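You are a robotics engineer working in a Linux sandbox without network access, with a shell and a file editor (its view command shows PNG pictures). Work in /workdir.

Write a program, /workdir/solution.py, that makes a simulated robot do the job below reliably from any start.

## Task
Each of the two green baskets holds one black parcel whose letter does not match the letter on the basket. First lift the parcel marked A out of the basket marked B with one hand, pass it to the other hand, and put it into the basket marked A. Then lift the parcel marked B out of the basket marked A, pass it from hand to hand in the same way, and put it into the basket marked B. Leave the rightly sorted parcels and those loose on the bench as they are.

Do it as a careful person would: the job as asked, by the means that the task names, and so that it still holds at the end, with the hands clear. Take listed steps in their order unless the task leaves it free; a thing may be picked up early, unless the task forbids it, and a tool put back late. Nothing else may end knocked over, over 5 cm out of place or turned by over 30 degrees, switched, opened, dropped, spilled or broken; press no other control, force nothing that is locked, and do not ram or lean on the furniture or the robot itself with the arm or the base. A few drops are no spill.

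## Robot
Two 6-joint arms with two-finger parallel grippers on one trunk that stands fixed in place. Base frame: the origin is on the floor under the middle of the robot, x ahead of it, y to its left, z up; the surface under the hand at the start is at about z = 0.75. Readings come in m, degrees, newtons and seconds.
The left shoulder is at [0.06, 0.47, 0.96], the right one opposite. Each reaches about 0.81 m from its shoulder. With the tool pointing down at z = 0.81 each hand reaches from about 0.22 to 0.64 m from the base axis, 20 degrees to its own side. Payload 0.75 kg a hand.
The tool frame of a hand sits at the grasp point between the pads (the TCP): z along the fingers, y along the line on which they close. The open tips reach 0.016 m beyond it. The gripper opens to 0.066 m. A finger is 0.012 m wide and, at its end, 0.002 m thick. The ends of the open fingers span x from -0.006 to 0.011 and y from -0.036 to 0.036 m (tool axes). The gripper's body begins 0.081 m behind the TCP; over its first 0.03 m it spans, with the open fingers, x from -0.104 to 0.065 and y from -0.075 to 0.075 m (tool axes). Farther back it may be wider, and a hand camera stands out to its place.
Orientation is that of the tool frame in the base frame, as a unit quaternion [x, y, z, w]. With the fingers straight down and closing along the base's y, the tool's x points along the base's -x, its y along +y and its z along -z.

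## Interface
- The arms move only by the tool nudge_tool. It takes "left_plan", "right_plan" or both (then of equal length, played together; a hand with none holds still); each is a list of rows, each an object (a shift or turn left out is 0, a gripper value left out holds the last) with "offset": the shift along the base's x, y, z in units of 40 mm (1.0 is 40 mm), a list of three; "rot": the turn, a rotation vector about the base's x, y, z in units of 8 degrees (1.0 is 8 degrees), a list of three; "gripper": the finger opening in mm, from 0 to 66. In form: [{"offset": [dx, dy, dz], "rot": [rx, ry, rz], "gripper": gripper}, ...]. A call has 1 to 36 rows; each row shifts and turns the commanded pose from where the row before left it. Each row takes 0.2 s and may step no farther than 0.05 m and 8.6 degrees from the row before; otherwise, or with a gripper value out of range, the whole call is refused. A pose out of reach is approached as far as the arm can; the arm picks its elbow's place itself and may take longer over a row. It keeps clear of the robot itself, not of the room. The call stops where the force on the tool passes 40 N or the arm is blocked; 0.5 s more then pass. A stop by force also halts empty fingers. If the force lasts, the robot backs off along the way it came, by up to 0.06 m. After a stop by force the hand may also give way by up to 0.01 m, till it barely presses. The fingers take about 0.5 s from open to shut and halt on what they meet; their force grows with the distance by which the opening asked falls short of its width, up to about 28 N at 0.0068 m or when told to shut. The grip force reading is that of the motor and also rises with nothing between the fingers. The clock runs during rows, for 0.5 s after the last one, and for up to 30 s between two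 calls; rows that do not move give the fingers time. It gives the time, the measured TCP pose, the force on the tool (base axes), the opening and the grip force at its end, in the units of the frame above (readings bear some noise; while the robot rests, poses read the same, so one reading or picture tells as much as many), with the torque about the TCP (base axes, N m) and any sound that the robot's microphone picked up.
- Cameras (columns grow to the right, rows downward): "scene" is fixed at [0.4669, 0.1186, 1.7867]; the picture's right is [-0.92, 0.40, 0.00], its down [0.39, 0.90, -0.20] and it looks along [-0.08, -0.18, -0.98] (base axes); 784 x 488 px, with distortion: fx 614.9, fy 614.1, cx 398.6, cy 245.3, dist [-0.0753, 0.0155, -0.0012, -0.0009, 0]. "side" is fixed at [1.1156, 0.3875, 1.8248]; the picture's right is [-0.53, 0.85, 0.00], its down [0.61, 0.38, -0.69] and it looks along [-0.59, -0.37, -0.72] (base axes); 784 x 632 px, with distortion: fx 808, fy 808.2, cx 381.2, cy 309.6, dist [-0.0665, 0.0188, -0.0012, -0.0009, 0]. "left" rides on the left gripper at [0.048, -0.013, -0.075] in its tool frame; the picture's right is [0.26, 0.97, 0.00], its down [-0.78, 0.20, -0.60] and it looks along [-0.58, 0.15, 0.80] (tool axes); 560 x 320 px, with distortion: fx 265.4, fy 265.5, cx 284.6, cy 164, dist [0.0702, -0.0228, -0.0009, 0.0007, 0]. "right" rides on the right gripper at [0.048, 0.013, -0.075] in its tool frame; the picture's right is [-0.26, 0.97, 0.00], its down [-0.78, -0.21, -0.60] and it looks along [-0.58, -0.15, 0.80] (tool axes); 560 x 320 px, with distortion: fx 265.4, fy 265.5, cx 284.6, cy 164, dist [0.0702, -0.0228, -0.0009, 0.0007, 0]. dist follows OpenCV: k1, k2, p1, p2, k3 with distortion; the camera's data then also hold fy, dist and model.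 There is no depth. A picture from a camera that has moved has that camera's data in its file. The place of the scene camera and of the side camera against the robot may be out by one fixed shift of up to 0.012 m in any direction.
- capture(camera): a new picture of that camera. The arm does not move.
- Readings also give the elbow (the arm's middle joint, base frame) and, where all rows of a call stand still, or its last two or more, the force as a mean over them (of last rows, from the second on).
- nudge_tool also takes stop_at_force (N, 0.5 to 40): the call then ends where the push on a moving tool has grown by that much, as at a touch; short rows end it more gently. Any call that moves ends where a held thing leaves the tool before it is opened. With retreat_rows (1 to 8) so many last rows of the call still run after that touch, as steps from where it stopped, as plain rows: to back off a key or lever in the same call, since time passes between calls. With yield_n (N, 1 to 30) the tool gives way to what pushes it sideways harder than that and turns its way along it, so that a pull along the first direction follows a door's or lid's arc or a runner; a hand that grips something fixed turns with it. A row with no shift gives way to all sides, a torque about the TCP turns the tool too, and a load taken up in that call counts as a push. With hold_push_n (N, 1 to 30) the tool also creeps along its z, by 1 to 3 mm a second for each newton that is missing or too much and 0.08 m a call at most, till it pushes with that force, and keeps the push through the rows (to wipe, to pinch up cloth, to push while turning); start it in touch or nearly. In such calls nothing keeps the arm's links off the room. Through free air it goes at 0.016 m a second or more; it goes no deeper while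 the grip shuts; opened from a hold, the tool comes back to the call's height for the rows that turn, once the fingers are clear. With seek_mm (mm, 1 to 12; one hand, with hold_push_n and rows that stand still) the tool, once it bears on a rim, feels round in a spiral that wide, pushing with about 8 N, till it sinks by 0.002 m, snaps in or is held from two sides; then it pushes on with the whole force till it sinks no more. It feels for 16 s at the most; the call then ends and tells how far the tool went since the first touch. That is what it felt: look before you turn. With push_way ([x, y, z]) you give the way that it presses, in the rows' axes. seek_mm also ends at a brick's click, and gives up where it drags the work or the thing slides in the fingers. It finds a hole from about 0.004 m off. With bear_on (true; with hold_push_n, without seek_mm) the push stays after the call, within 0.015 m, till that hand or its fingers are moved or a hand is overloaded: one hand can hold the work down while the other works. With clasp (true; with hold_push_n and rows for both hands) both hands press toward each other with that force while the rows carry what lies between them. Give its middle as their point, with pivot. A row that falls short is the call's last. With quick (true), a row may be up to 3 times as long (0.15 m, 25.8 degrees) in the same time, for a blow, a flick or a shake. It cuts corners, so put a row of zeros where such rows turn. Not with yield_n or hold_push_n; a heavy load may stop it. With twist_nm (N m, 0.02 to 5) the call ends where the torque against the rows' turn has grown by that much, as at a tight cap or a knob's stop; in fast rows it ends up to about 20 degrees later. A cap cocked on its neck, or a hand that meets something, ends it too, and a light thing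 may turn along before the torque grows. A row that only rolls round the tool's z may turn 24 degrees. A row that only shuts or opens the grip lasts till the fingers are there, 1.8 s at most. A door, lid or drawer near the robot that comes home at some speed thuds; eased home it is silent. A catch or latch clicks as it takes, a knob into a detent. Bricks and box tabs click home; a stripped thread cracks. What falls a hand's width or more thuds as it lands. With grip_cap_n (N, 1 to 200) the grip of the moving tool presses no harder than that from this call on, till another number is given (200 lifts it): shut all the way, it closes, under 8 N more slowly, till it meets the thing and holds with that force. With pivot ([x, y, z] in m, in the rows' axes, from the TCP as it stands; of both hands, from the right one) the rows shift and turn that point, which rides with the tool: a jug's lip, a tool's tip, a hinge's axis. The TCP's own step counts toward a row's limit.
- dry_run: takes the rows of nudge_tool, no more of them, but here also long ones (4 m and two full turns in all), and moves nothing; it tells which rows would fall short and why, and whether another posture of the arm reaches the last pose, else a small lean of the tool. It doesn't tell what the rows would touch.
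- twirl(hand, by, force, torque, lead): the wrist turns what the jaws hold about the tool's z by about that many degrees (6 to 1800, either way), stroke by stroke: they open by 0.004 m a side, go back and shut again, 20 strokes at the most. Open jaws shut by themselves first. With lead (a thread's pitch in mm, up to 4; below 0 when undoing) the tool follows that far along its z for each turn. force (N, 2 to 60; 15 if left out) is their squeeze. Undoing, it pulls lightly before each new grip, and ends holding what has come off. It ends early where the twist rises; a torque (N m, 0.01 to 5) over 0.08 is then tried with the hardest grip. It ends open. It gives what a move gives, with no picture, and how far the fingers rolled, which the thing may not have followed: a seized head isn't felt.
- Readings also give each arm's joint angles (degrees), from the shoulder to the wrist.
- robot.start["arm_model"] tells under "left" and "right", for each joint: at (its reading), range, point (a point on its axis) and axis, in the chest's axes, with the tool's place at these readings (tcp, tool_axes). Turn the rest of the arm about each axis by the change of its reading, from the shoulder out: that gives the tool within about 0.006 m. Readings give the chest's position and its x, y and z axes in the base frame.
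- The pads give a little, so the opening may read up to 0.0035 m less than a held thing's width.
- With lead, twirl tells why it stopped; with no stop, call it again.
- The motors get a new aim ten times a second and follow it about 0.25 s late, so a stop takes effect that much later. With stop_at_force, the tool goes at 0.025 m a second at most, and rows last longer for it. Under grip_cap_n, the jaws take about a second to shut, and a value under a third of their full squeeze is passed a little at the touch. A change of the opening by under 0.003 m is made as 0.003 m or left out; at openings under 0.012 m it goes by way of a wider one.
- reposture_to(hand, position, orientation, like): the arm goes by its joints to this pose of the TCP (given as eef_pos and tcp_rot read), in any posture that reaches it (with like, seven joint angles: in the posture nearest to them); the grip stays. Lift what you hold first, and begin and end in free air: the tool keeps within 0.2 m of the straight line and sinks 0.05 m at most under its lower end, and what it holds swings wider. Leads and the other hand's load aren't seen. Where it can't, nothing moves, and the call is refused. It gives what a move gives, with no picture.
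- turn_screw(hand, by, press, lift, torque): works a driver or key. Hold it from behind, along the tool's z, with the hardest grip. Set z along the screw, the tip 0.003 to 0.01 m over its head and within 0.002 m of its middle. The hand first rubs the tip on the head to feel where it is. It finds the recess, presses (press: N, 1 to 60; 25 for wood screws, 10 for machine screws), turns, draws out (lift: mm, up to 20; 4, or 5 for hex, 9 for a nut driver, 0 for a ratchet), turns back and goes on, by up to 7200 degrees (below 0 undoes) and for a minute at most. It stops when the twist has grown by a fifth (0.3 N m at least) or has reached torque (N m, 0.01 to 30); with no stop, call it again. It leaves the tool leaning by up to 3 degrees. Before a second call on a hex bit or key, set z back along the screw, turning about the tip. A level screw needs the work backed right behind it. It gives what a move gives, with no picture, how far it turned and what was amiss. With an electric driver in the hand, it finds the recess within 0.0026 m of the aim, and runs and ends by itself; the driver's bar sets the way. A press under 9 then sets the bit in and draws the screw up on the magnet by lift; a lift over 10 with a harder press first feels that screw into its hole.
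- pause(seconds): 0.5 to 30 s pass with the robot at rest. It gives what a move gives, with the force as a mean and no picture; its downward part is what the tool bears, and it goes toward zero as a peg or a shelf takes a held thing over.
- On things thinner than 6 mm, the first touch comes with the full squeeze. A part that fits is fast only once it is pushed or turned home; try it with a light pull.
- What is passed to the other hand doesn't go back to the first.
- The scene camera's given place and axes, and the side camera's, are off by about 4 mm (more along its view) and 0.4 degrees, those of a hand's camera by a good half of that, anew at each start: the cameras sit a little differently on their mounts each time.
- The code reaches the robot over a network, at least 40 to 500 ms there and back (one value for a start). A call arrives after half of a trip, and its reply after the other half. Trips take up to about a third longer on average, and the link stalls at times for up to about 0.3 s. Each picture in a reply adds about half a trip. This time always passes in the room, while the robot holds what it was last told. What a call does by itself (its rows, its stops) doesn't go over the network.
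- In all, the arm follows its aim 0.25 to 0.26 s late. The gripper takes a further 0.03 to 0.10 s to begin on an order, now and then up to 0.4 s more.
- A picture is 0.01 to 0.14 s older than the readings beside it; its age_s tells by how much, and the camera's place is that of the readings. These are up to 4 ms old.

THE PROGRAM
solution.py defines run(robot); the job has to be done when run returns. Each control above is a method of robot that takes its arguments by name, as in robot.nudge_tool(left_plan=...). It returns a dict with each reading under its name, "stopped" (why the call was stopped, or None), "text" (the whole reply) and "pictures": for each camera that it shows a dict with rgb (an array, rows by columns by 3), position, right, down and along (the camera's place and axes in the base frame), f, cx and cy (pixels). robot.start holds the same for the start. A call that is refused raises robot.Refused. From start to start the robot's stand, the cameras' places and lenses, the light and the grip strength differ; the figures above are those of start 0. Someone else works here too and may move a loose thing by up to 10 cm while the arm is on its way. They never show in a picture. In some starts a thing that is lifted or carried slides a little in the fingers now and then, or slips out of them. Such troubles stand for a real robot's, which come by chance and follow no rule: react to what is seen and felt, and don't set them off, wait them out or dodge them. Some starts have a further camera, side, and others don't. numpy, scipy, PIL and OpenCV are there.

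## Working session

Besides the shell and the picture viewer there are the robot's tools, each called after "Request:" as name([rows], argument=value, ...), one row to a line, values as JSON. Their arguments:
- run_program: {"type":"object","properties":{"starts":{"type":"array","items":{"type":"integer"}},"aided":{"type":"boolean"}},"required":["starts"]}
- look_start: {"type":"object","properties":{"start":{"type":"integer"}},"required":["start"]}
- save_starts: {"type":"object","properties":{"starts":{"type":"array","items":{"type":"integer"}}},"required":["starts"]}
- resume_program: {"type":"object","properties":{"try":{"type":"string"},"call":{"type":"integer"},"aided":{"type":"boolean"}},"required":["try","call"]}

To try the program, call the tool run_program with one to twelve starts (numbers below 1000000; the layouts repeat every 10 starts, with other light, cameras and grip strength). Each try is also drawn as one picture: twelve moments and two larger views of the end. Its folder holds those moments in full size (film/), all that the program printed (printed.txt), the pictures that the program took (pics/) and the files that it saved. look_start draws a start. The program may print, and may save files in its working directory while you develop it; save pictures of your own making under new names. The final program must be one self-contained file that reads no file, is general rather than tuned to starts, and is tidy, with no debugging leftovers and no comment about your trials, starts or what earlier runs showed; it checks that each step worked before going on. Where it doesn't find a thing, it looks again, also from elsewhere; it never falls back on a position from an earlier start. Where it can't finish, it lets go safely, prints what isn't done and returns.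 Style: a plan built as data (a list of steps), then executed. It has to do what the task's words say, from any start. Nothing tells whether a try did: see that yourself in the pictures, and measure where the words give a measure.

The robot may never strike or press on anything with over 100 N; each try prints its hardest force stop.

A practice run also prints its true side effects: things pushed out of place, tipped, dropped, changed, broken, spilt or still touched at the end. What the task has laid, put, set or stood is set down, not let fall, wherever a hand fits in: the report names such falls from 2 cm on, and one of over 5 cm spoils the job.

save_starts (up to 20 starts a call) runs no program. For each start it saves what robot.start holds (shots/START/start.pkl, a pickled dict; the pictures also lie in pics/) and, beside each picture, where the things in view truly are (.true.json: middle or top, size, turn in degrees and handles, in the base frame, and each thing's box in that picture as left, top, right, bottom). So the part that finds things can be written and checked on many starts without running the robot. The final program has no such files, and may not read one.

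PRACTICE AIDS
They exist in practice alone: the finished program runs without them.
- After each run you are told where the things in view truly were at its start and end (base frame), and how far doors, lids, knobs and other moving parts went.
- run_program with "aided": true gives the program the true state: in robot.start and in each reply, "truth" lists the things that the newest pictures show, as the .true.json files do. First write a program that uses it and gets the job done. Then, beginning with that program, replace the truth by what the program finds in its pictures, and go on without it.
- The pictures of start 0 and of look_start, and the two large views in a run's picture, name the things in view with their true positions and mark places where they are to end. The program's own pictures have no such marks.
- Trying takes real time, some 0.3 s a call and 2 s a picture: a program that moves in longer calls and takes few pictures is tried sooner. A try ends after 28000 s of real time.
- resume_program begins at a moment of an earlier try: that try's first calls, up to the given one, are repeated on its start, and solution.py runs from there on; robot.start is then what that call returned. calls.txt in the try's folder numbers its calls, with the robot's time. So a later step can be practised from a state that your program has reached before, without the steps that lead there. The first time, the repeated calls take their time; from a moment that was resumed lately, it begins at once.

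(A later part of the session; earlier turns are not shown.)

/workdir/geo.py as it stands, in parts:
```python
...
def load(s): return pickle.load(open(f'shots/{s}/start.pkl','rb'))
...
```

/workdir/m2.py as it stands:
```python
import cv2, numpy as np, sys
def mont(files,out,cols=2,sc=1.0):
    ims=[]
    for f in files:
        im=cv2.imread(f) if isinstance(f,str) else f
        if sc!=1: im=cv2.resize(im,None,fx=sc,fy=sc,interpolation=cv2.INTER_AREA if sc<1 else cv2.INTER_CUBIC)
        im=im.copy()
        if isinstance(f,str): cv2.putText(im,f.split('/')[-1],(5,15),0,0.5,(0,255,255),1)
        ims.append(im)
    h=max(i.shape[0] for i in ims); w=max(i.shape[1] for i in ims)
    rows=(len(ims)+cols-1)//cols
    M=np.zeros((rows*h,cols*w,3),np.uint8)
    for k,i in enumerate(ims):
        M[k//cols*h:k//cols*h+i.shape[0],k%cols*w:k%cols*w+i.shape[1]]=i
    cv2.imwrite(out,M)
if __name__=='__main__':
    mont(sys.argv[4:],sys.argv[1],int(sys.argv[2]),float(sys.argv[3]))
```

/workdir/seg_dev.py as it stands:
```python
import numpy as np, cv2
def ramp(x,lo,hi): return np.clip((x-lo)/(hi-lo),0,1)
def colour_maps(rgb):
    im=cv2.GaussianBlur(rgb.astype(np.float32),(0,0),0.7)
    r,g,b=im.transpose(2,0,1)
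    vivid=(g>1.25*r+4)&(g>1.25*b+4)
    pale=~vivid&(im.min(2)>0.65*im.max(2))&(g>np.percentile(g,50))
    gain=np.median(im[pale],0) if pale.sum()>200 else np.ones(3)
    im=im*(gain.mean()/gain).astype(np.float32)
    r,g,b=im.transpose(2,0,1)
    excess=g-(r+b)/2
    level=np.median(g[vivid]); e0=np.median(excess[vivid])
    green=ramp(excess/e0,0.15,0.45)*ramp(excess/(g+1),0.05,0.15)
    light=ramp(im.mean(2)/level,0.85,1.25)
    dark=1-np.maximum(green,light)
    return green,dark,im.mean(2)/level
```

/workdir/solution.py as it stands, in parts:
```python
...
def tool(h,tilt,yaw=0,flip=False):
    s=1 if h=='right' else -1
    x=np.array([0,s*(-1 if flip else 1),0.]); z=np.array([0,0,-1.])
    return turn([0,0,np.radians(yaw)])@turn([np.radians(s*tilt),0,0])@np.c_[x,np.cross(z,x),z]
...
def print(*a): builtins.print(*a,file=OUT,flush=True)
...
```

```bash
mkdir -p /workdir/parts && cd /workdir && cat > parts/p1_base.py <<'E'
"""Sort two misplaced parcels: each is lifted out, passed to the other hand and set down.

Baskets, parcels, hands and cameras form one uncertain model that every picture refines.
Grips and resting places are searched for in that model, and every step checks its outcome.
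"""
import itertools

import cv2
import numpy as np
from scipy.spatial.transform import Rotation

HANDS = ("left", "right")
UP = np.array([0.0, 0.0, 1.0])
DEG = np.pi / 180
BENCH_HEIGHT = 0.75
RANDOM = np.random.default_rng(1)


class Trouble(Exception):
    """A step did not work out."""


class Dropped(Trouble):
    """The parcel has left the fingers."""


# ---------------------------------------------------------------- geometry

def turn(vector):
    """Rotation matrix (or a stack of them) of a rotation vector."""
    vector = np.asarray(vector, float)
    return cv2.Rodrigues(vector)[0] if vector.ndim == 1 else Rotation.from_rotvec(vector).as_matrix()


def turn_of(matrix):
    return Rotation.from_matrix(matrix).as_rotvec()


def rigid(position=(0, 0, 0), rotation=np.eye(3)):
    """Homogeneous pose (or a stack of them)."""
    pose = np.zeros(np.broadcast_shapes(np.shape(position)[:-1], np.shape(rotation)[:-2]) + (4, 4))
    pose[..., :3, :3], pose[..., :3, 3], pose[..., 3, 3] = rotation, position, 1
    return pose


def inverse(pose):
    return np.linalg.inv(pose)


def apply(pose, points):
    """Rows of points, carried by a pose or by each of a stack of poses."""
    return points @ np.swapaxes(pose[..., :3, :3], -1, -2) + pose[..., None, :3, 3]


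def unit(vectors):
    return vectors / np.maximum(np.linalg.norm(vectors, axis=-1, keepdims=True), 1e-12)


def heading(vector):
    return np.arctan2(vector[1], vector[0])


def ramp(value, low, high):
    return np.clip((value - low) / (high - low), 0, 1)


def box_distance(points, half, radius):
    """Signed distance to a rounded box or rectangle round the origin."""
    beyond = np.abs(points) - half + radius
    return np.linalg.norm(np.maximum(beyond, 0), axis=-1) + np.minimum(beyond.max(-1), 0) - radius


def box_corners(low, high):
    return np.array(list(itertools.product(*zip(low, high))), float)


def spread_of(millimetres, degrees):
    """Standard deviations of a pose, from one or three values each for its shift and its turn."""
    return np.r_[np.ones(3) * millimetres / 1000, np.ones(3) * degrees * DEG]


# ---------------------------------------------------------------- the uncertain model

class Belief:
    """Mean and covariance of the corrections to all poses and sizes."""

    def __init__(self):
        self.mean, self.cov = np.zeros(0), np.zeros((0, 0))

    def add(self, spread):
        slots = len(self.mean) + np.arange(len(spread))
        self.mean, self.cov = np.pad(self.mean, (0, len(slots))), np.pad(self.cov, (0, len(slots)))
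        self.loosen(slots, spread)
        return slots

    def loosen(self, slots, spread):
        self.cov[slots, slots] += np.square(spread)

    def forget(self, slots, spread, keep=0.0):
        self.mean[slots] *= keep
        self.cov[slots] *= keep
        self.cov[:, slots] *= keep
        self.loosen(slots, np.sqrt(1 - keep ** 2) * spread)


class Frame:
    """An uncertain pose that rides on a parent frame."""

    def __init__(self, belief, parent, base, spread):
        self.belief, self.parent, self.base = belief, parent, base
        self.slots = belief.add(spread)

    def attach(self, parent, base, spread):
        self.parent, self.base = parent, base
        self.belief.forget(self.slots, spread)

    def local(self, state=None):
        change = (self.belief.mean if state is None else state)[self.slots]
        return self.base @ rigid(change[:3], turn(change[3:]))

    def pose(self, state=None):
        return self.parent.pose(state) @ self.local(state) if self.parent else self.local(state)

    def depends_on(self):
        return list(self.slots) + (self.parent.depends_on() if self.parent else [])


class Body(Frame):
    """A convex thing with its origin under its middle and its x along its length."""

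    def __init__(self, belief, parent, base, spread, size, size_spread):
        super().__init__(belief, parent, base, spread)
        self.nominal, self.size_slots = np.array(size, float), belief.add(size_spread)
        self.looks_like_a = 0.0

    def size(self, state=None):
        return self.nominal + (self.belief.mean if state is None else state)[self.size_slots]

    def middle(self):
        return apply(self.pose(), UP * self.size() / 2)[0]

    def vertices(self, state=None):
        return apply(self.pose(state), self.CORNERS * self.size(state) + self.INSETS)

    def depends_on(self):
        return super().depends_on() + list(self.size_slots)

    def evidence(self, letter):
        return self.looks_like_a if letter == "A" else -self.looks_like_a

    def outline(self, eye):
        """Points of the outline seen from eye, as weights of the vertices, and their outward normals."""
        vertices, pose, size = self.vertices(), self.pose(), self.size()
        near = np.clip(apply(inverse(pose), eye)[0], size * (-0.5, -0.5, 0), size * (0.5, 0.5, 1))
        axes = np.linalg.svd((apply(pose, near) - eye))[2]
        seen = (vertices - eye) @ axes.T
        ring = cv2.convexHull((seen[:, 1:] / seen[:, :1]).astype(np.float32), returnPoints=False).ravel()
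        start, end = ring, np.roll(ring, -1)
        sides = vertices[end] - vertices[start]
        lengths = np.linalg.norm(np.cross(sides, unit(vertices[start] - eye)), axis=1)
        marks = (np.arange(self.SAMPLES) + 0.5) / self.SAMPLES * lengths.sum()
        side = np.searchsorted(np.cumsum(lengths), marks)
        rest = ((np.cumsum(lengths)[side] - marks) / lengths[side])[:, None]
        weights = np.eye(len(vertices))[start[side]] * rest + np.eye(len(vertices))[end[side]] * (1 - rest)
        normals = unit(np.cross(sides, vertices[start] - eye))[side]
        return weights, normals * np.sign(normals @ (eye - self.middle()))[:, None]

    def in_line(self, eye, points, margin):
        """Which lines of sight through the points meet this body's box."""
        local = inverse(self.pose() @ rigid(UP * self.size() / 2))
        origin, half = apply(local, eye), self.size() / 2 + margin
        rays = apply(local, points) - origin + 1e-12
        first, second = (-half - origin) / rays, (half - origin) / rays
        return np.maximum(np.minimum(first, second).max(1), 0) < np.maximum(first, second).min(1)


class Parcel(Body):
    SAMPLES, ROUNDING, MAP = 64, 0.007, "parcel"
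    SIGNS = np.repeat(box_corners((-1, -1, -1), (1, 1, 1)), 7, axis=0)
    CORNERS = (SIGNS + UP) / 2
    INSETS = SIGNS * (np.tile(unit(box_corners((0, 0, 0), (1, 1, 1))[1:]), (8, 1)) - 1) * ROUNDING

    def distance(self, points):
        half = self.size() / 2
        return box_distance(apply(inverse(self.pose()), points) - UP * half, half, 0.003)


class Basket(Body):
    SAMPLES, ROUNDING, MAP = 160, 0.032, "green"
    SIZE, RIM, TAPER, FLOOR = (0.334, 0.266, 0.099), 0.013, 0.016, 0.004
    ARCS = (np.repeat(np.arange(4), 5) + np.tile(np.linspace(0.001, 0.999, 5), 4)) * np.pi / 2
    RING = np.c_[np.cos(ARCS), np.sin(ARCS), np.zeros(20)]
    CORNERS = np.vstack([np.sign(RING) / 2 + UP, np.sign(RING) / 2 + UP, np.sign(RING) / 2])
    INSETS = np.tile((RING - np.sign(RING)) * ROUNDING, (3, 1)) - np.vstack(
        [0 * RING, 0 * RING + 0.01 * UP, np.sign(RING) * (RIM + TAPER - 0.003)])

    def outside(self, points):
        """How far points lie outside the inner face of the wall (below 0: within it)."""
        local, size = apply(inverse(self.pose()), points), self.size()
        taper = self.TAPER * (1 - ramp(local[..., 2], 0, size[2]))
        return box_distance(local[..., :2], size[:2] / 2 - self.RIM, self.ROUNDING - self.RIM / 2) + taper

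    def contains(self, point):
        return self.outside(point)[0] < 0

    def top(self):
        return self.pose()[2, 3] + self.size()[2]
E
cat > lt.py <<'E'
# letter test on logged pictures with true poses
import pickle,glob,sys,numpy as np,cv2
from geo import Cam
from seg_dev import colour_maps
from m2 import mont
def entries():
    for f in sorted(glob.glob('runs/00[467]_*/log.pkl')):
        for e in pickle.load(open(f,'rb')):
            tag,r=(e.get('tag'),e['r']) if isinstance(e,dict) else e
            for k,p in (r.get('pictures') or {}).items(): yield f,tag,k,p,r
if __name__=='__main__':
    ims=[]
    for f,tag,k,p,r in entries():
        if '004_start5' in f and k in('left','right'):
            im=p['rgb'][...,::-1].copy(); cv2.putText(im,f'{tag} {k} {np.round(p["position"],2)}',(5,15),0,0.5,(0,255,255),1); ims.append(im)
    mont(ims[:16],'view/a.png',4,0.8)
E
python lt.py
```

```text
(no output)
```

View /workdir/view/a.png

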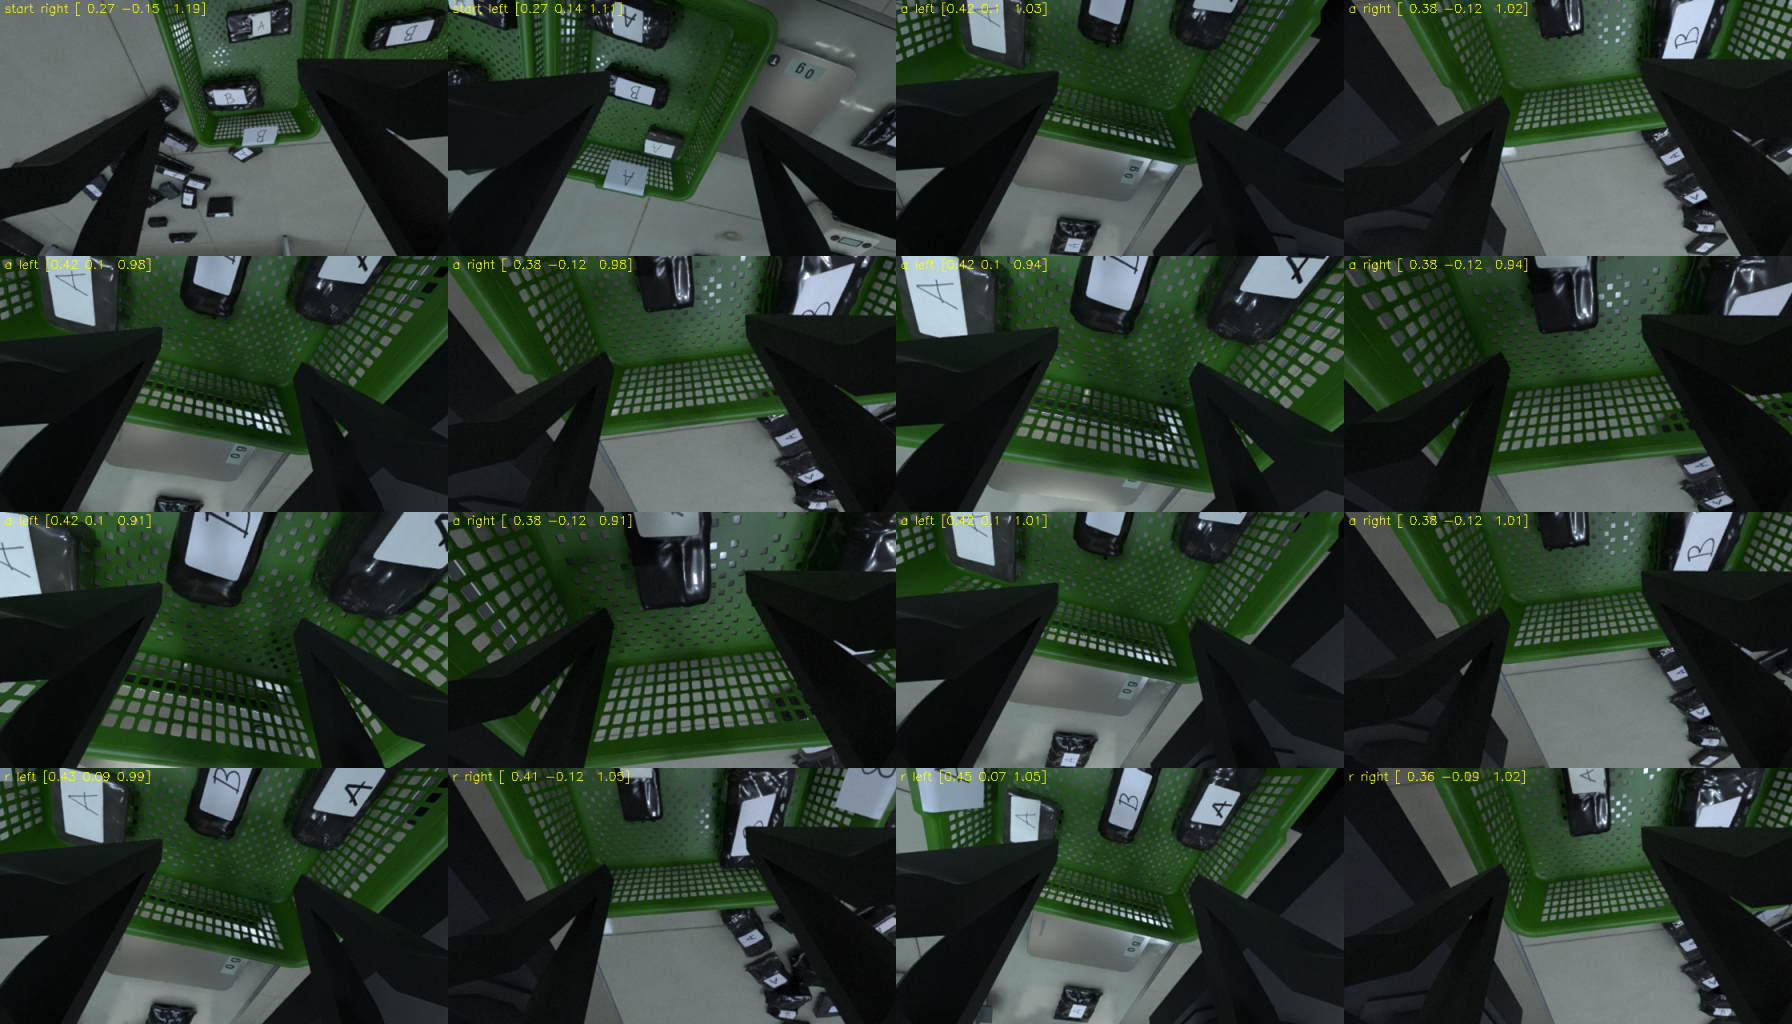

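```bash
cd /workdir && cat > parts/p2_arms.py <<'E'


# ---------------------------------------------------------------- arms

DOWN = np.diag([-1.0, 1.0, -1.0])
FULL_OPENING = 0.066


def hand_parts(opening):
    """Corners of the convex parts of a hand in its tool frame; the two fingers come first."""
    finger = [(x, opening / 2 + y, z)
              for z, back, front, thick in ((0.016, -0.006, 0.011, 0.002), (0.0, -0.011, 0.014, 0.008),
                                            (-0.04, -0.027, 0.027, 0.026), (-0.07, -0.028, 0.028, 0.028))
              for x in (back, front) for y in (0.0, thick)]
    return [np.array(finger), np.array(finger) * (1, -1, 1),
            box_corners((-0.017, -0.076, -0.099), (0.021, 0.076, -0.077)),
            box_corners((0.02, -0.024, -0.097), (0.066, 0.024, -0.075)),
            box_corners((-0.113, -0.026, -0.139), (-0.02, 0.026, -0.098)),
            box_corners((-0.036, -0.03, -0.2), (0.025, 0.03, -0.097))]


class Arm(Frame):
    """One arm. As a frame it is the hand's true pose: the reading with its estimated error."""

    FRICTION = np.array([0.19, 1.15, 0.42, 0.18, 0.26, 0.26]) * DEG
    ERROR = spread_of(4, 2.5)
    REACH = 0.588

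    def __init__(self, belief, name, start):
        super().__init__(belief, None, np.eye(4), self.ERROR)
        model, self.name = start["arm_model"][name], name
        chest = rigid(start["chest position"], np.transpose(start["chest axes"]))
        self.moving = [i for i, (low, high) in enumerate(model["range"]) if high > low]
        self.home = np.array(model["at"])[self.moving] * DEG
        self.points = apply(chest, np.array(model["point"])[self.moving])
        self.axes = unit(np.array(model["axis"])[self.moving] @ chest[:3, :3].T)
        self.tool = chest @ rigid(model["tcp"], turn(turn_of(np.transpose(model["tool_axes"]))))
        self.shoulder = self.points[1]
        chain = [self.shoulder, self.points[2], self.points[4], self.tool[:3, 3]]
        self.upper, self.fore, self.hand = np.linalg.norm(np.diff(chain, axis=0), axis=1)
        self.side = np.sign(self.shoulder[1])
        self.slack, self.lag = np.zeros(6), np.zeros(6)
        self.camera = None
        self.read(start)

    def forward(self, joints):
        """Tool pose and Jacobian."""
        pose, axes, points = np.eye(4), [], []
        for axis, point, angle in zip(self.axes, self.points, joints - self.home):
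            axes.append(pose[:3, :3] @ axis)
            points.append(pose[:3, :3] @ point + pose[:3, 3])
            rotation = turn(axis * angle)
            pose = pose @ rigid(point - rotation @ point, rotation)
        pose = pose @ self.tool
        return pose, np.c_[np.cross(axes, pose[:3, 3] - points), axes].T

    def solve(self, goal, joints):
        for _ in range(20):
            pose, jacobian = self.forward(joints)
            miss = np.r_[goal[:3, 3] - pose[:3, 3], turn_of(goal[:3, :3] @ pose[:3, :3].T)]
            if np.abs(miss).max() < 2e-5:
                break
            joints = joints + np.linalg.solve(jacobian.T @ jacobian + 1e-5 * np.eye(6), jacobian.T @ miss)
        return joints

    def read(self, reply):
        self.base = rigid(reply[self.name + "_eef_pos"],
                          Rotation.from_quat(reply[self.name + "_tcp_rot"]).as_matrix())
        self.joints = self.solve(self.base, np.array(reply[self.name + "_joint angles"])[self.moving] * DEG)
        self.opening, self.elbow = reply[self.name + "_opening"], np.array(reply[self.name + "_elbow"])

    def wrist(self, poses):
        return poses[..., :3, 3] - self.hand * poses[..., :3, 2]

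    def margin(self, poses):
        """How well poses lie within the reach and the wrist's ranges, in metres (below 0: outside)."""
        offset = self.wrist(poses) - self.shoulder
        span, way = np.linalg.norm(offset, axis=-1), unit(offset)
        bend = np.arccos(np.clip((span ** 2 + self.fore ** 2 - self.upper ** 2) / (2 * span * self.fore), -1, 1))
        forearm = way * np.cos(bend)[..., None] + np.cross(unit(np.cross(UP, way)), way) * np.sin(bend)[..., None]
        pitch = np.arccos(np.clip(np.sum(forearm * poses[..., :3, 2], -1), -1, 1))
        roll = np.arccos(np.clip(np.sum(unit(np.cross(forearm, poses[..., :3, 2])) * poses[..., :3, 1], -1), -1, 1))
        angles = np.minimum.reduce([pitch - 15 * DEG, 120 * DEG - pitch, 162 * DEG - roll])
        return np.minimum.reduce([self.REACH - span, span - 0.2, 0.1 * angles])

    def route(self, goals, step):
        """Joint angles row by row through the goals; the wrist rolls the way that its range allows."""
        route, start = [self.joints], self.base
        for goal in goals:
            swing = np.cross(start[:3, 2], goal[:3, 2])
            swing = unit(swing) * np.arctan2(np.linalg.norm(swing), start[:3, 2] @ goal[:3, 2])
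            twist = turn_of((turn(swing) @ start[:3, :3]).T @ goal[:3, :3])[2]
            for twist in (twist, twist - np.sign(twist) * 2 * np.pi):
                count = int(max(np.linalg.norm(goal[:3, 3] - start[:3, 3]) / step,
                                np.hypot(np.linalg.norm(swing), twist) / (6.5 * DEG))) + 1
                leg = [route[-1]]
                for part in np.arange(1, count + 1) / count:
                    rotation = turn(swing * part) @ start[:3, :3] @ turn(UP * twist * part)
                    wrist = self.wrist(start) * (1 - part) + self.wrist(goal) * part - self.shoulder
                    wrist *= min(1, (self.REACH + 0.008) / np.linalg.norm(wrist))
                    leg.append(self.solve(rigid(self.shoulder + wrist + self.hand * rotation[:, 2], rotation), leg[-1]))
                if abs(leg[-1][5]) < np.pi:
                    break
            route, start = route + leg[1:], goal
        return route[1:]

    def rows(self, route):
        """Rows along a route; each joint is led by the play that its friction takes up."""
        slack, anchor, rows = self.slack.copy(), self.joints.copy(), []
        last = self.forward(self.joints + slack)[0]
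        for joints in route:
            turning = np.abs(joints - anchor) > 0.12 * DEG
            slack[turning] = (np.sign(joints - anchor) * self.FRICTION)[turning]
            anchor[turning] = joints[turning]
            pose = self.forward(joints + slack)[0]
            rows.append(row_between(last, pose))
            last = pose
        self.aim = route[-1] + slack, slack
        return rows

    def arrive(self, reply):
        """Take the readings after a move and keep track of how far the command is ahead of the joints."""
        joints, pose = self.joints, self.base
        self.read(reply)
        aim, lead = self.aim
        self.slack = np.clip(aim - self.joints, -self.FRICTION, self.FRICTION)
        carried = (self.joints - joints) * np.sign(lead) > 0.4 * DEG
        self.slack[carried] = lead[carried]
        self.lag = aim - self.joints - self.slack
        if reply["stopped"]:
            self.slack, self.lag = np.zeros(6), np.zeros(6)
        moved = np.linalg.norm(self.base[:3, 3] - pose[:3, 3]) + 0.2 * np.linalg.norm(self.joints - joints)
        self.belief.forget(self.slots, self.ERROR, keep=np.exp(-moved / 0.6))

    def parts(self):
        """Corners of the convex parts of the whole arm in the base frame."""
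        cube = box_corners((-0.045,) * 3, (0.045,) * 3)
        links = (self.shoulder, self.elbow), (self.elbow, self.wrist(self.base))
        return ([apply(self.pose(), part) for part in hand_parts(self.opening)]
                + [np.vstack([cube + one, cube + other]) for one, other in links])


def row_between(start, end):
    shift, rotation = end[:3, 3] - start[:3, 3], turn_of(end[:3, :3] @ start[:3, :3].T)
    shift *= min(1, 0.049 / (np.linalg.norm(shift) + 1e-9))
    rotation *= min(1, 8.5 * DEG / (np.linalg.norm(rotation) + 1e-9))
    return {"offset": (shift / 0.04).tolist(), "rot": (rotation / (8 * DEG)).tolist()}


class Mover:
    """Sends moves to the robot and keeps the arms' readings up to date."""

    def __init__(self, robot, arms):
        self.robot, self.arms = robot, arms

    def call(self, plans, moving=()):
        reply = self.robot.nudge_tool(**{arm.name + "_plan": rows for arm, rows in plans.items()})
        for arm in self.arms:
            arm.arrive(reply) if arm in moving else arm.read(reply)
        return reply["stopped"]

    def follow(self, readings, step):
        """Take each arm through its list of poses, given as they would be read."""
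        routes = {arm: arm.route(poses, step) for arm, poses in readings.items()}
        count = max(map(len, routes.values()))
        for first in range(0, count, 36):
            rows = range(first, min(first + 36, count))
            stopped = self.call({arm: arm.rows([route[min(row, len(route) - 1)] for row in rows])
                                 for arm, route in routes.items()}, routes)
            if stopped:
                raise (Dropped if "left the tool" in stopped else Trouble)(stopped)

    def move(self, goals, step=0.03, within=0.012):
        """Take each hand through its list of true poses and correct where it came to rest."""
        readings = {arm: [pose @ inverse(arm.pose()) @ arm.base for pose in poses] for arm, poses in goals.items()}
        for _ in range(3):
            self.follow(readings, step)
            readings = {arm: poses[-1:] for arm, poses in readings.items()
                        if np.linalg.norm(arm.base[:3, 3] - poses[-1][:3, 3]) > within}
            if not readings:
                break

    def relax(self, arm):
        """Take back the part of the command with which the hand presses on something."""
        rest = arm.joints + arm.slack
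        self.call({arm: [row_between(arm.forward(rest + arm.lag)[0], arm.forward(rest)[0])]})
        arm.lag = np.zeros(6)

    def grip(self, arm, opening):
        self.call({arm: [{"gripper": float(np.clip(opening, 0, FULL_OPENING) * 1000)}] * 3})
E
cat > parts/dev_log.py <<'E'


# ================= dev only
import builtins, pickle, traceback, time as _time
_OUT = open('out.txt', 'w')
LOG = []
def dbg(*a): builtins.print(*a, file=_OUT, flush=True)
class Proxy:
    def __init__(s, robot):
        s.robot = robot; s.start = robot.start; s.Refused = robot.Refused; s.last = robot.start; s.truth = robot.start.get('truth')
        LOG.append(('start', None, robot.start))
    def __getattr__(s, name):
        def f(**kw):
            r = getattr(s.robot, name)(**kw)
            LOG.append((name, kw, r))
            if name == 'capture': s.truth = r.get('truth')
            else:
                s.last = r
                odd = [k for k in r if 'reach' in k or 'sound' in k]
                if r['stopped'] or odd: dbg('   !!', r['stopped'], [(k, r[k]) for k in odd])
            return r
        return f
E
cat > probe1.py <<'E'
def look_pose(arm, point, distance, way, picture):
    mount = inverse(arm.base) @ rigid(picture['position'], np.transpose([picture['right'], picture['down'], picture['along']]))
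    return mount
def run(robot):
    robot = Proxy(robot)
    try:
        b = Belief(); arms = [Arm(b, h, robot.start) for h in HANDS]; m = Mover(robot, arms)
        mounts = {a: look_pose(a, 0, 0, 0, robot.start['pictures'][a.name]) for a in arms}
        park = {a: [rigid((0.36, a.side * 0.47, 1.02), DOWN)] for a in arms}
        m.move(park)
        T = robot.capture(camera='scene')['truth']
        T = T['things'] if isinstance(T, dict) else T
        for B in [t for t in T if t['name'] == 'basket']:
            c = np.array(B['centre']); a = arms[0] if c[1] > 0 else arms[1]
            pts = [(np.array(t['centre']) + UP * 0.02, 0.27) for t in T if 'parcel' in t['name'] and 'size' in t and abs(t['centre'][0] - c[0]) < .15 and abs(t['centre'][1] - c[1]) < .12]
            pts.append((c + (0.15, 0, 0.02), 0.27))
            for k, (p, d) in enumerate(pts):
                az = heading(p - a.shoulder) * (0.5 if k == len(pts) - 1 else 1)
                for lean in np.arange(18 if k == len(pts) - 1 else 0, 50, 4):
                    R = turn(UP * az) @ turn([0, -lean * DEG, 0]) @ DOWN
                    ray = R @ mounts[a][:3, :3] @ unit(np.array([0, -0.3, 1]))
                    G = rigid(p - d * ray - R @ mounts[a][:3, 3], R)
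                    if a.margin(G) > 0.005: break
                m.move({a: [G]})
                dbg(a.name, lean, np.round(G[:3, 3], 3), np.round((a.base[:3, 3] - G[:3, 3]) * 1000, 1), np.round(a.joints / DEG), round(float(a.margin(G)), 3))
                robot.capture(camera=a.name)
            m.move({a: park[a]})
    except Exception:
        dbg(traceback.format_exc())
    pickle.dump(LOG, open('log.pkl', 'wb'))
E
cat parts/p1_base.py parts/p2_arms.py parts/dev_log.py probe1.py > solution.py && python -c "
import solution" && rm -f out.txt
```

```text
(no output)
```

Request:
run_program(starts=[1,9,12,19], aided=true)

```text
start 1: the program ran to its end; ended at 23 s after 16 calls; force stops 0; side effects: none; picture: runs/009_start1/film.png
truly, at the start (base frame, m): 11 by 5 by 3 cm boxed parcel middle [0.42, -0.18, 0.77], turned -90.0 degrees; basket middle [0.48, 0.08, 0.799], turned -90.0 degrees; 11 by 5 by 4 cm bundled parcel middle [0.47, 0.06, 0.775], turned -90.0 degrees; basket middle [0.48, -0.201, 0.8], turned -90.0 degrees; 11 by 7 by 5 cm bundled parcel middle [0.371, 0.031, 0.778], turned -91.0 degrees; parcel scale tare button middle [0.364, 0.255, 0.769], slid to -0.0 (shut 0.0, open 0.002); 13 by 7 by 5 cm bundled parcel middle [0.55, -0.242, 0.778], turned -92.0 degrees; 8 by 6 by 3 cm boxed parcel middle [0.575, 0.135, 0.767], turned -90.0 degrees; parcel scale middle [0.45, 0.31, 0.759], turned -90.0 degrees; 13 by 6 by 4 cm bundled parcel middle [0.576, -0.441, 0.772], turned -62.0 degrees
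truly, at the end (base frame, m): 11 by 5 by 3 cm boxed parcel middle [0.42, -0.18, 0.77], turned -90.0 degrees; basket middle [0.48, 0.08, 0.799], turned -90.0 degrees; 11 by 5 by 4 cm bundled parcel middle [0.47, 0.06, 0.775], turned -90.0 degrees; basket middle [0.48, -0.201, 0.8], turned -90.0 degrees; unsealed soft mailer middle [0.42, 0.568, 0.765], turned -90.0 degrees; parcel scale middle [0.45, 0.31, 0.759], turned -90.0 degrees; parcel scale tare button middle [0.364, 0.255, 0.769], slid to -0.0 (shut 0.0, open 0.002); 13 by 6 by 4 cm bundled parcel middle [0.576, -0.441, 0.772], turned -62.0 degrees; label printer print key middle [0.652, 0.55, 0.833], slid to -0.0 (shut 0.0, open 0.002); label printer power key middle [0.652, 0.63, 0.833], slid to -0.0 (shut 0.0, open 0.002); 13 by 7 by 5 cm bundled parcel middle [0.55, -0.242, 0.778], turned -92.0 degrees; 10 by 8 by 4 cm soft parcel middle [0.65, -0.593, 0.768], turned -55.0 degrees; 11 by 7 by 3 cm soft parcel middle [0.682, -0.414, 0.763], turned -133.0 degrees; label printer middle [0.717, 0.59, 0.791], turned -90.0 degrees
truly, parts that move: parcel scale tare button slides from 0 (shut) to 2 (open) mm: -0 at the start, -0 to -0 on the way, -0 at the end; label printer print key slides from 0 (shut) to 2 (open) mm: -0 at the start, -0 to -0 on the way, -0 at the end; label printer power key slides from 0 (shut) to 2 (open) mm: -0 at the start, -0 to -0 on the way, -0 at the end

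start 9: the program ran to its end; ended at 24 s after 19 calls; force stops 0; side effects: none; picture: runs/009_start9/film.png
truly, at the start (base frame, m): 11 by 5 by 3 cm boxed parcel middle [0.42, -0.13, 0.77], turned -90.0 degrees; basket middle [0.48, 0.13, 0.799], turned -90.0 degrees; 11 by 5 by 4 cm bundled parcel middle [0.47, 0.11, 0.775], turned -90.0 degrees; basket middle [0.48, -0.151, 0.8], turned -90.0 degrees; 11 by 7 by 5 cm bundled parcel middle [0.371, 0.081, 0.778], turned -91.0 degrees; parcel scale tare button middle [0.364, 0.305, 0.769], slid to -0.0 (shut 0.0, open 0.002); 8 by 6 by 3 cm boxed parcel middle [0.575, 0.185, 0.767], turned -90.0 degrees; parcel scale middle [0.45, 0.36, 0.759], turned -90.0 degrees; 13 by 7 by 5 cm bundled parcel middle [0.55, -0.192, 0.778], turned -92.0 degrees
truly, at the end (base frame, m): 11 by 5 by 3 cm boxed parcel middle [0.42, -0.13, 0.77], turned -90.0 degrees; basket middle [0.48, 0.13, 0.799], turned -90.0 degrees; 11 by 5 by 4 cm bundled parcel middle [0.47, 0.11, 0.775], turned -90.0 degrees; basket middle [0.48, -0.151, 0.8], turned -90.0 degrees; unsealed soft mailer middle [0.42, 0.618, 0.765], turned -90.0 degrees; parcel scale middle [0.45, 0.36, 0.759], turned -90.0 degrees; parcel scale tare button middle [0.364, 0.305, 0.769], slid to -0.0 (shut 0.0, open 0.002); 13 by 6 by 4 cm bundled parcel middle [0.576, -0.391, 0.772], turned -62.0 degrees; label printer print key middle [0.652, 0.6, 0.833], slid to -0.0 (shut 0.0, open 0.002); 10 by 8 by 4 cm soft parcel middle [0.65, -0.543, 0.768], turned -55.0 degrees; label printer power key middle [0.652, 0.68, 0.833], slid to -0.0 (shut 0.0, open 0.002); 13 by 7 by 5 cm bundled parcel middle [0.55, -0.192, 0.778], turned -92.0 degrees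; 11 by 7 by 3 cm soft parcel middle [0.682, -0.364, 0.763], turned -133.0 degrees; 8 by 6 by 3 cm boxed parcel middle [0.575, 0.185, 0.767], turned -90.0 degrees; 9 by 7 by 4 cm soft parcel middle [0.731, -0.48, 0.783], turned -23.0 degrees; 9 by 9 by 4 cm bundled parcel middle [0.698, -0.625, 0.776], turned -13.0 degrees
truly, parts that move: parcel scale tare button slides from 0 (shut) to 2 (open) mm: -0 at the start, -0 to -0 on the way, -0 at the end; label printer print key slides from 0 (shut) to 2 (open) mm: -0 at the start, -0 to -0 on the way, -0 at the end; label printer power key slides from 0 (shut) to 2 (open) mm: -0 at the start, -0 to -0 on the way, -0 at the end

start 12: the program ran to its end; ended at 23 s after 16 calls; force stops 0; side effects: none; picture: runs/009_start12/film.png
truly, at the start (base frame, m): 11 by 5 by 3 cm boxed parcel middle [0.37, -0.13, 0.77], turned -90.0 degrees; basket middle [0.43, 0.13, 0.799], turned -90.0 degrees; 11 by 5 by 4 cm bundled parcel middle [0.42, 0.11, 0.775], turned -90.0 degrees; basket middle [0.43, -0.151, 0.8], turned -90.0 degrees; 11 by 7 by 5 cm bundled parcel middle [0.321, 0.081, 0.778], turned -91.0 degrees; 13 by 7 by 5 cm bundled parcel middle [0.5, -0.192, 0.778], turned -92.0 degrees; parcel scale tare button middle [0.314, 0.305, 0.769], slid to -0.0 (shut 0.0, open 0.002); 8 by 6 by 3 cm boxed parcel middle [0.525, 0.185, 0.767], turned -90.0 degrees; 13 by 6 by 4 cm bundled parcel middle [0.526, -0.391, 0.772], turned -62.0 degrees; parcel scale middle [0.4, 0.36, 0.759], turned -90.0 degrees
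truly, at the end (base frame, m): 11 by 5 by 3 cm boxed parcel middle [0.37, -0.13, 0.77], turned -90.0 degrees; basket middle [0.43, 0.13, 0.799], turned -90.0 degrees; 11 by 5 by 4 cm bundled parcel middle [0.42, 0.11, 0.775], turned -90.0 degrees; basket middle [0.43, -0.151, 0.8], turned -90.0 degrees; parcel scale middle [0.4, 0.36, 0.759], turned -90.0 degrees; unsealed soft mailer middle [0.37, 0.618, 0.765], turned -90.0 degrees; parcel scale tare button middle [0.314, 0.305, 0.769], slid to -0.0 (shut 0.0, open 0.002); 13 by 6 by 4 cm bundled parcel middle [0.526, -0.391, 0.772], turned -62.0 degrees; label printer print key middle [0.602, 0.6, 0.833], slid to -0.0 (shut 0.0, open 0.002); 10 by 8 by 4 cm soft parcel middle [0.6, -0.543, 0.768], turned -55.0 degrees; label printer power key middle [0.602, 0.68, 0.833], slid to -0.0 (shut 0.0, open 0.002); 11 by 7 by 3 cm soft parcel middle [0.632, -0.364, 0.763], turned -133.0 degrees; 13 by 7 by 5 cm bundled parcel middle [0.5, -0.192, 0.778], turned -92.0 degrees; 9 by 7 by 4 cm soft parcel middle [0.681, -0.48, 0.783], turned -23.0 degrees; 9 by 9 by 4 cm bundled parcel middle [0.648, -0.625, 0.776], turned -13.0 degrees; 8 by 6 by 3 cm boxed parcel middle [0.525, 0.185, 0.767], turned -90.0 degrees
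truly, parts that move: parcel scale tare button slides from 0 (shut) to 2 (open) mm: -0 at the start, -0 to -0 on the way, -0 at the end; label printer print key slides from 0 (shut) to 2 (open) mm: -0 at the start, -0 to -0 on the way, -0 at the end; label printer power key slides from 0 (shut) to 2 (open) mm: -0 at the start, -0 to -0 on the way, -0 at the end

start 19: the program ran to its end; ended at 23 s after 18 calls; force stops 0; side effects: none; picture: runs/009_start19/film.png
truly, at the start (base frame, m): 11 by 5 by 3 cm boxed parcel middle [0.42, -0.13, 0.77], turned -90.0 degrees; basket middle [0.48, 0.13, 0.799], turned -90.0 degrees; 11 by 5 by 4 cm bundled parcel middle [0.47, 0.11, 0.775], turned -90.0 degrees; basket middle [0.48, -0.151, 0.8], turned -90.0 degrees; 11 by 7 by 5 cm bundled parcel middle [0.371, 0.081, 0.778], turned -91.0 degrees; parcel scale tare button middle [0.364, 0.305, 0.769], slid to -0.0 (shut 0.0, open 0.002); 13 by 7 by 5 cm bundled parcel middle [0.55, -0.192, 0.778], turned -92.0 degrees; 8 by 6 by 3 cm boxed parcel middle [0.575, 0.185, 0.767], turned -90.0 degrees; parcel scale middle [0.45, 0.36, 0.759], turned -90.0 degrees
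truly, at the end (base frame, m): 11 by 5 by 3 cm boxed parcel middle [0.42, -0.13, 0.77], turned -90.0 degrees; basket middle [0.48, 0.13, 0.799], turned -90.0 degrees; 11 by 5 by 4 cm bundled parcel middle [0.47, 0.11, 0.775], turned -90.0 degrees; basket middle [0.48, -0.151, 0.8], turned -90.0 degrees; unsealed soft mailer middle [0.42, 0.618, 0.765], turned -90.0 degrees; parcel scale middle [0.45, 0.36, 0.759], turned -90.0 degrees; parcel scale tare button middle [0.364, 0.305, 0.769], slid to -0.0 (shut 0.0, open 0.002); 13 by 6 by 4 cm bundled parcel middle [0.576, -0.391, 0.772], turned -62.0 degrees; label printer print key middle [0.652, 0.6, 0.833], slid to -0.0 (shut 0.0, open 0.002); 10 by 8 by 4 cm soft parcel middle [0.65, -0.543, 0.768], turned -55.0 degrees; label printer power key middle [0.652, 0.68, 0.833], slid to -0.0 (shut 0.0, open 0.002); 13 by 7 by 5 cm bundled parcel middle [0.55, -0.192, 0.778], turned -92.0 degrees; 11 by 7 by 3 cm soft parcel middle [0.682, -0.364, 0.763], turned -133.0 degrees; 8 by 6 by 3 cm boxed parcel middle [0.575, 0.185, 0.767], turned -90.0 degrees; 9 by 7 by 4 cm soft parcel middle [0.731, -0.48, 0.783], turned -23.0 degrees; 9 by 9 by 4 cm bundled parcel middle [0.698, -0.625, 0.776], turned -13.0 degrees
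truly, parts that move: parcel scale tare button slides from 0 (shut) to 2 (open) mm: -0 at the start, -0 to -0 on the way, -0 at the end; label printer print key slides from 0 (shut) to 2 (open) mm: -0 at the start, -0 to -0 on the way, -0 at the end; label printer power key slides from 0 (shut) to 2 (open) mm: -0 at the start, -0 to -0 on the way, -0 at the end
```

```bash
cd /workdir && cat runs/009_start1/out.txt runs/009_start19/out.txt; python m2.py view/a.png 3 1 $(ls runs/009_start1/pics/*.png | grep -v 000_)
```

```text
left 0 [0.433 0.081 0.974] [ 1.  -2.3 -0.8] [46. 41. 44. -0. 95.  1.] 0.008
left 22 [0.526 0.1   0.97 ] [-1.6 -0.5 -4.7] [ 42.  37.  55. -10.  69.  26.] 0.027
right 0 [ 0.38  -0.197  0.969] [-2.2 -0.5 -7.7] [41. 14. 90.  0. 76.  1.] 0.075
right 0 [ 0.507 -0.249  0.977] [ 1.1  1.5 -4.2] [26. 30. 63. -0. 87.  2.] 0.044
right 18 [ 0.535 -0.211  0.978] [ 0.6  1.6 -1.1] [31. 26. 71. -6. 66. 20.] 0.063
left 0 [0.432 0.128 0.974] [-3.3  1.  -9.6] [43. 31. 63.  0. 87.  2.] 0.04
left 4 [0.523 0.201 0.963] [3.  0.2 0.3] [30. 36. 55. -1. 85.  1.] 0.029
left 18 [0.536 0.144 0.977] [-0.6 -0.8 -5.1] [37. 35. 56. -7. 72. 22.] 0.029
right 0 [ 0.382 -0.15   0.969] [-0.6 -2.5 -7.7] [45. 21. 80.  0. 80.  2.] 0.07
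right 0 [ 0.508 -0.203  0.977] [-1.6  3.5 -3.4] [31. 36. 54. -0. 91.  2.] 0.023
right 18 [ 0.535 -0.164  0.978] [ 1.9  0.3 -0.9] [35. 32. 61. -7. 70. 22.] 0.04
```

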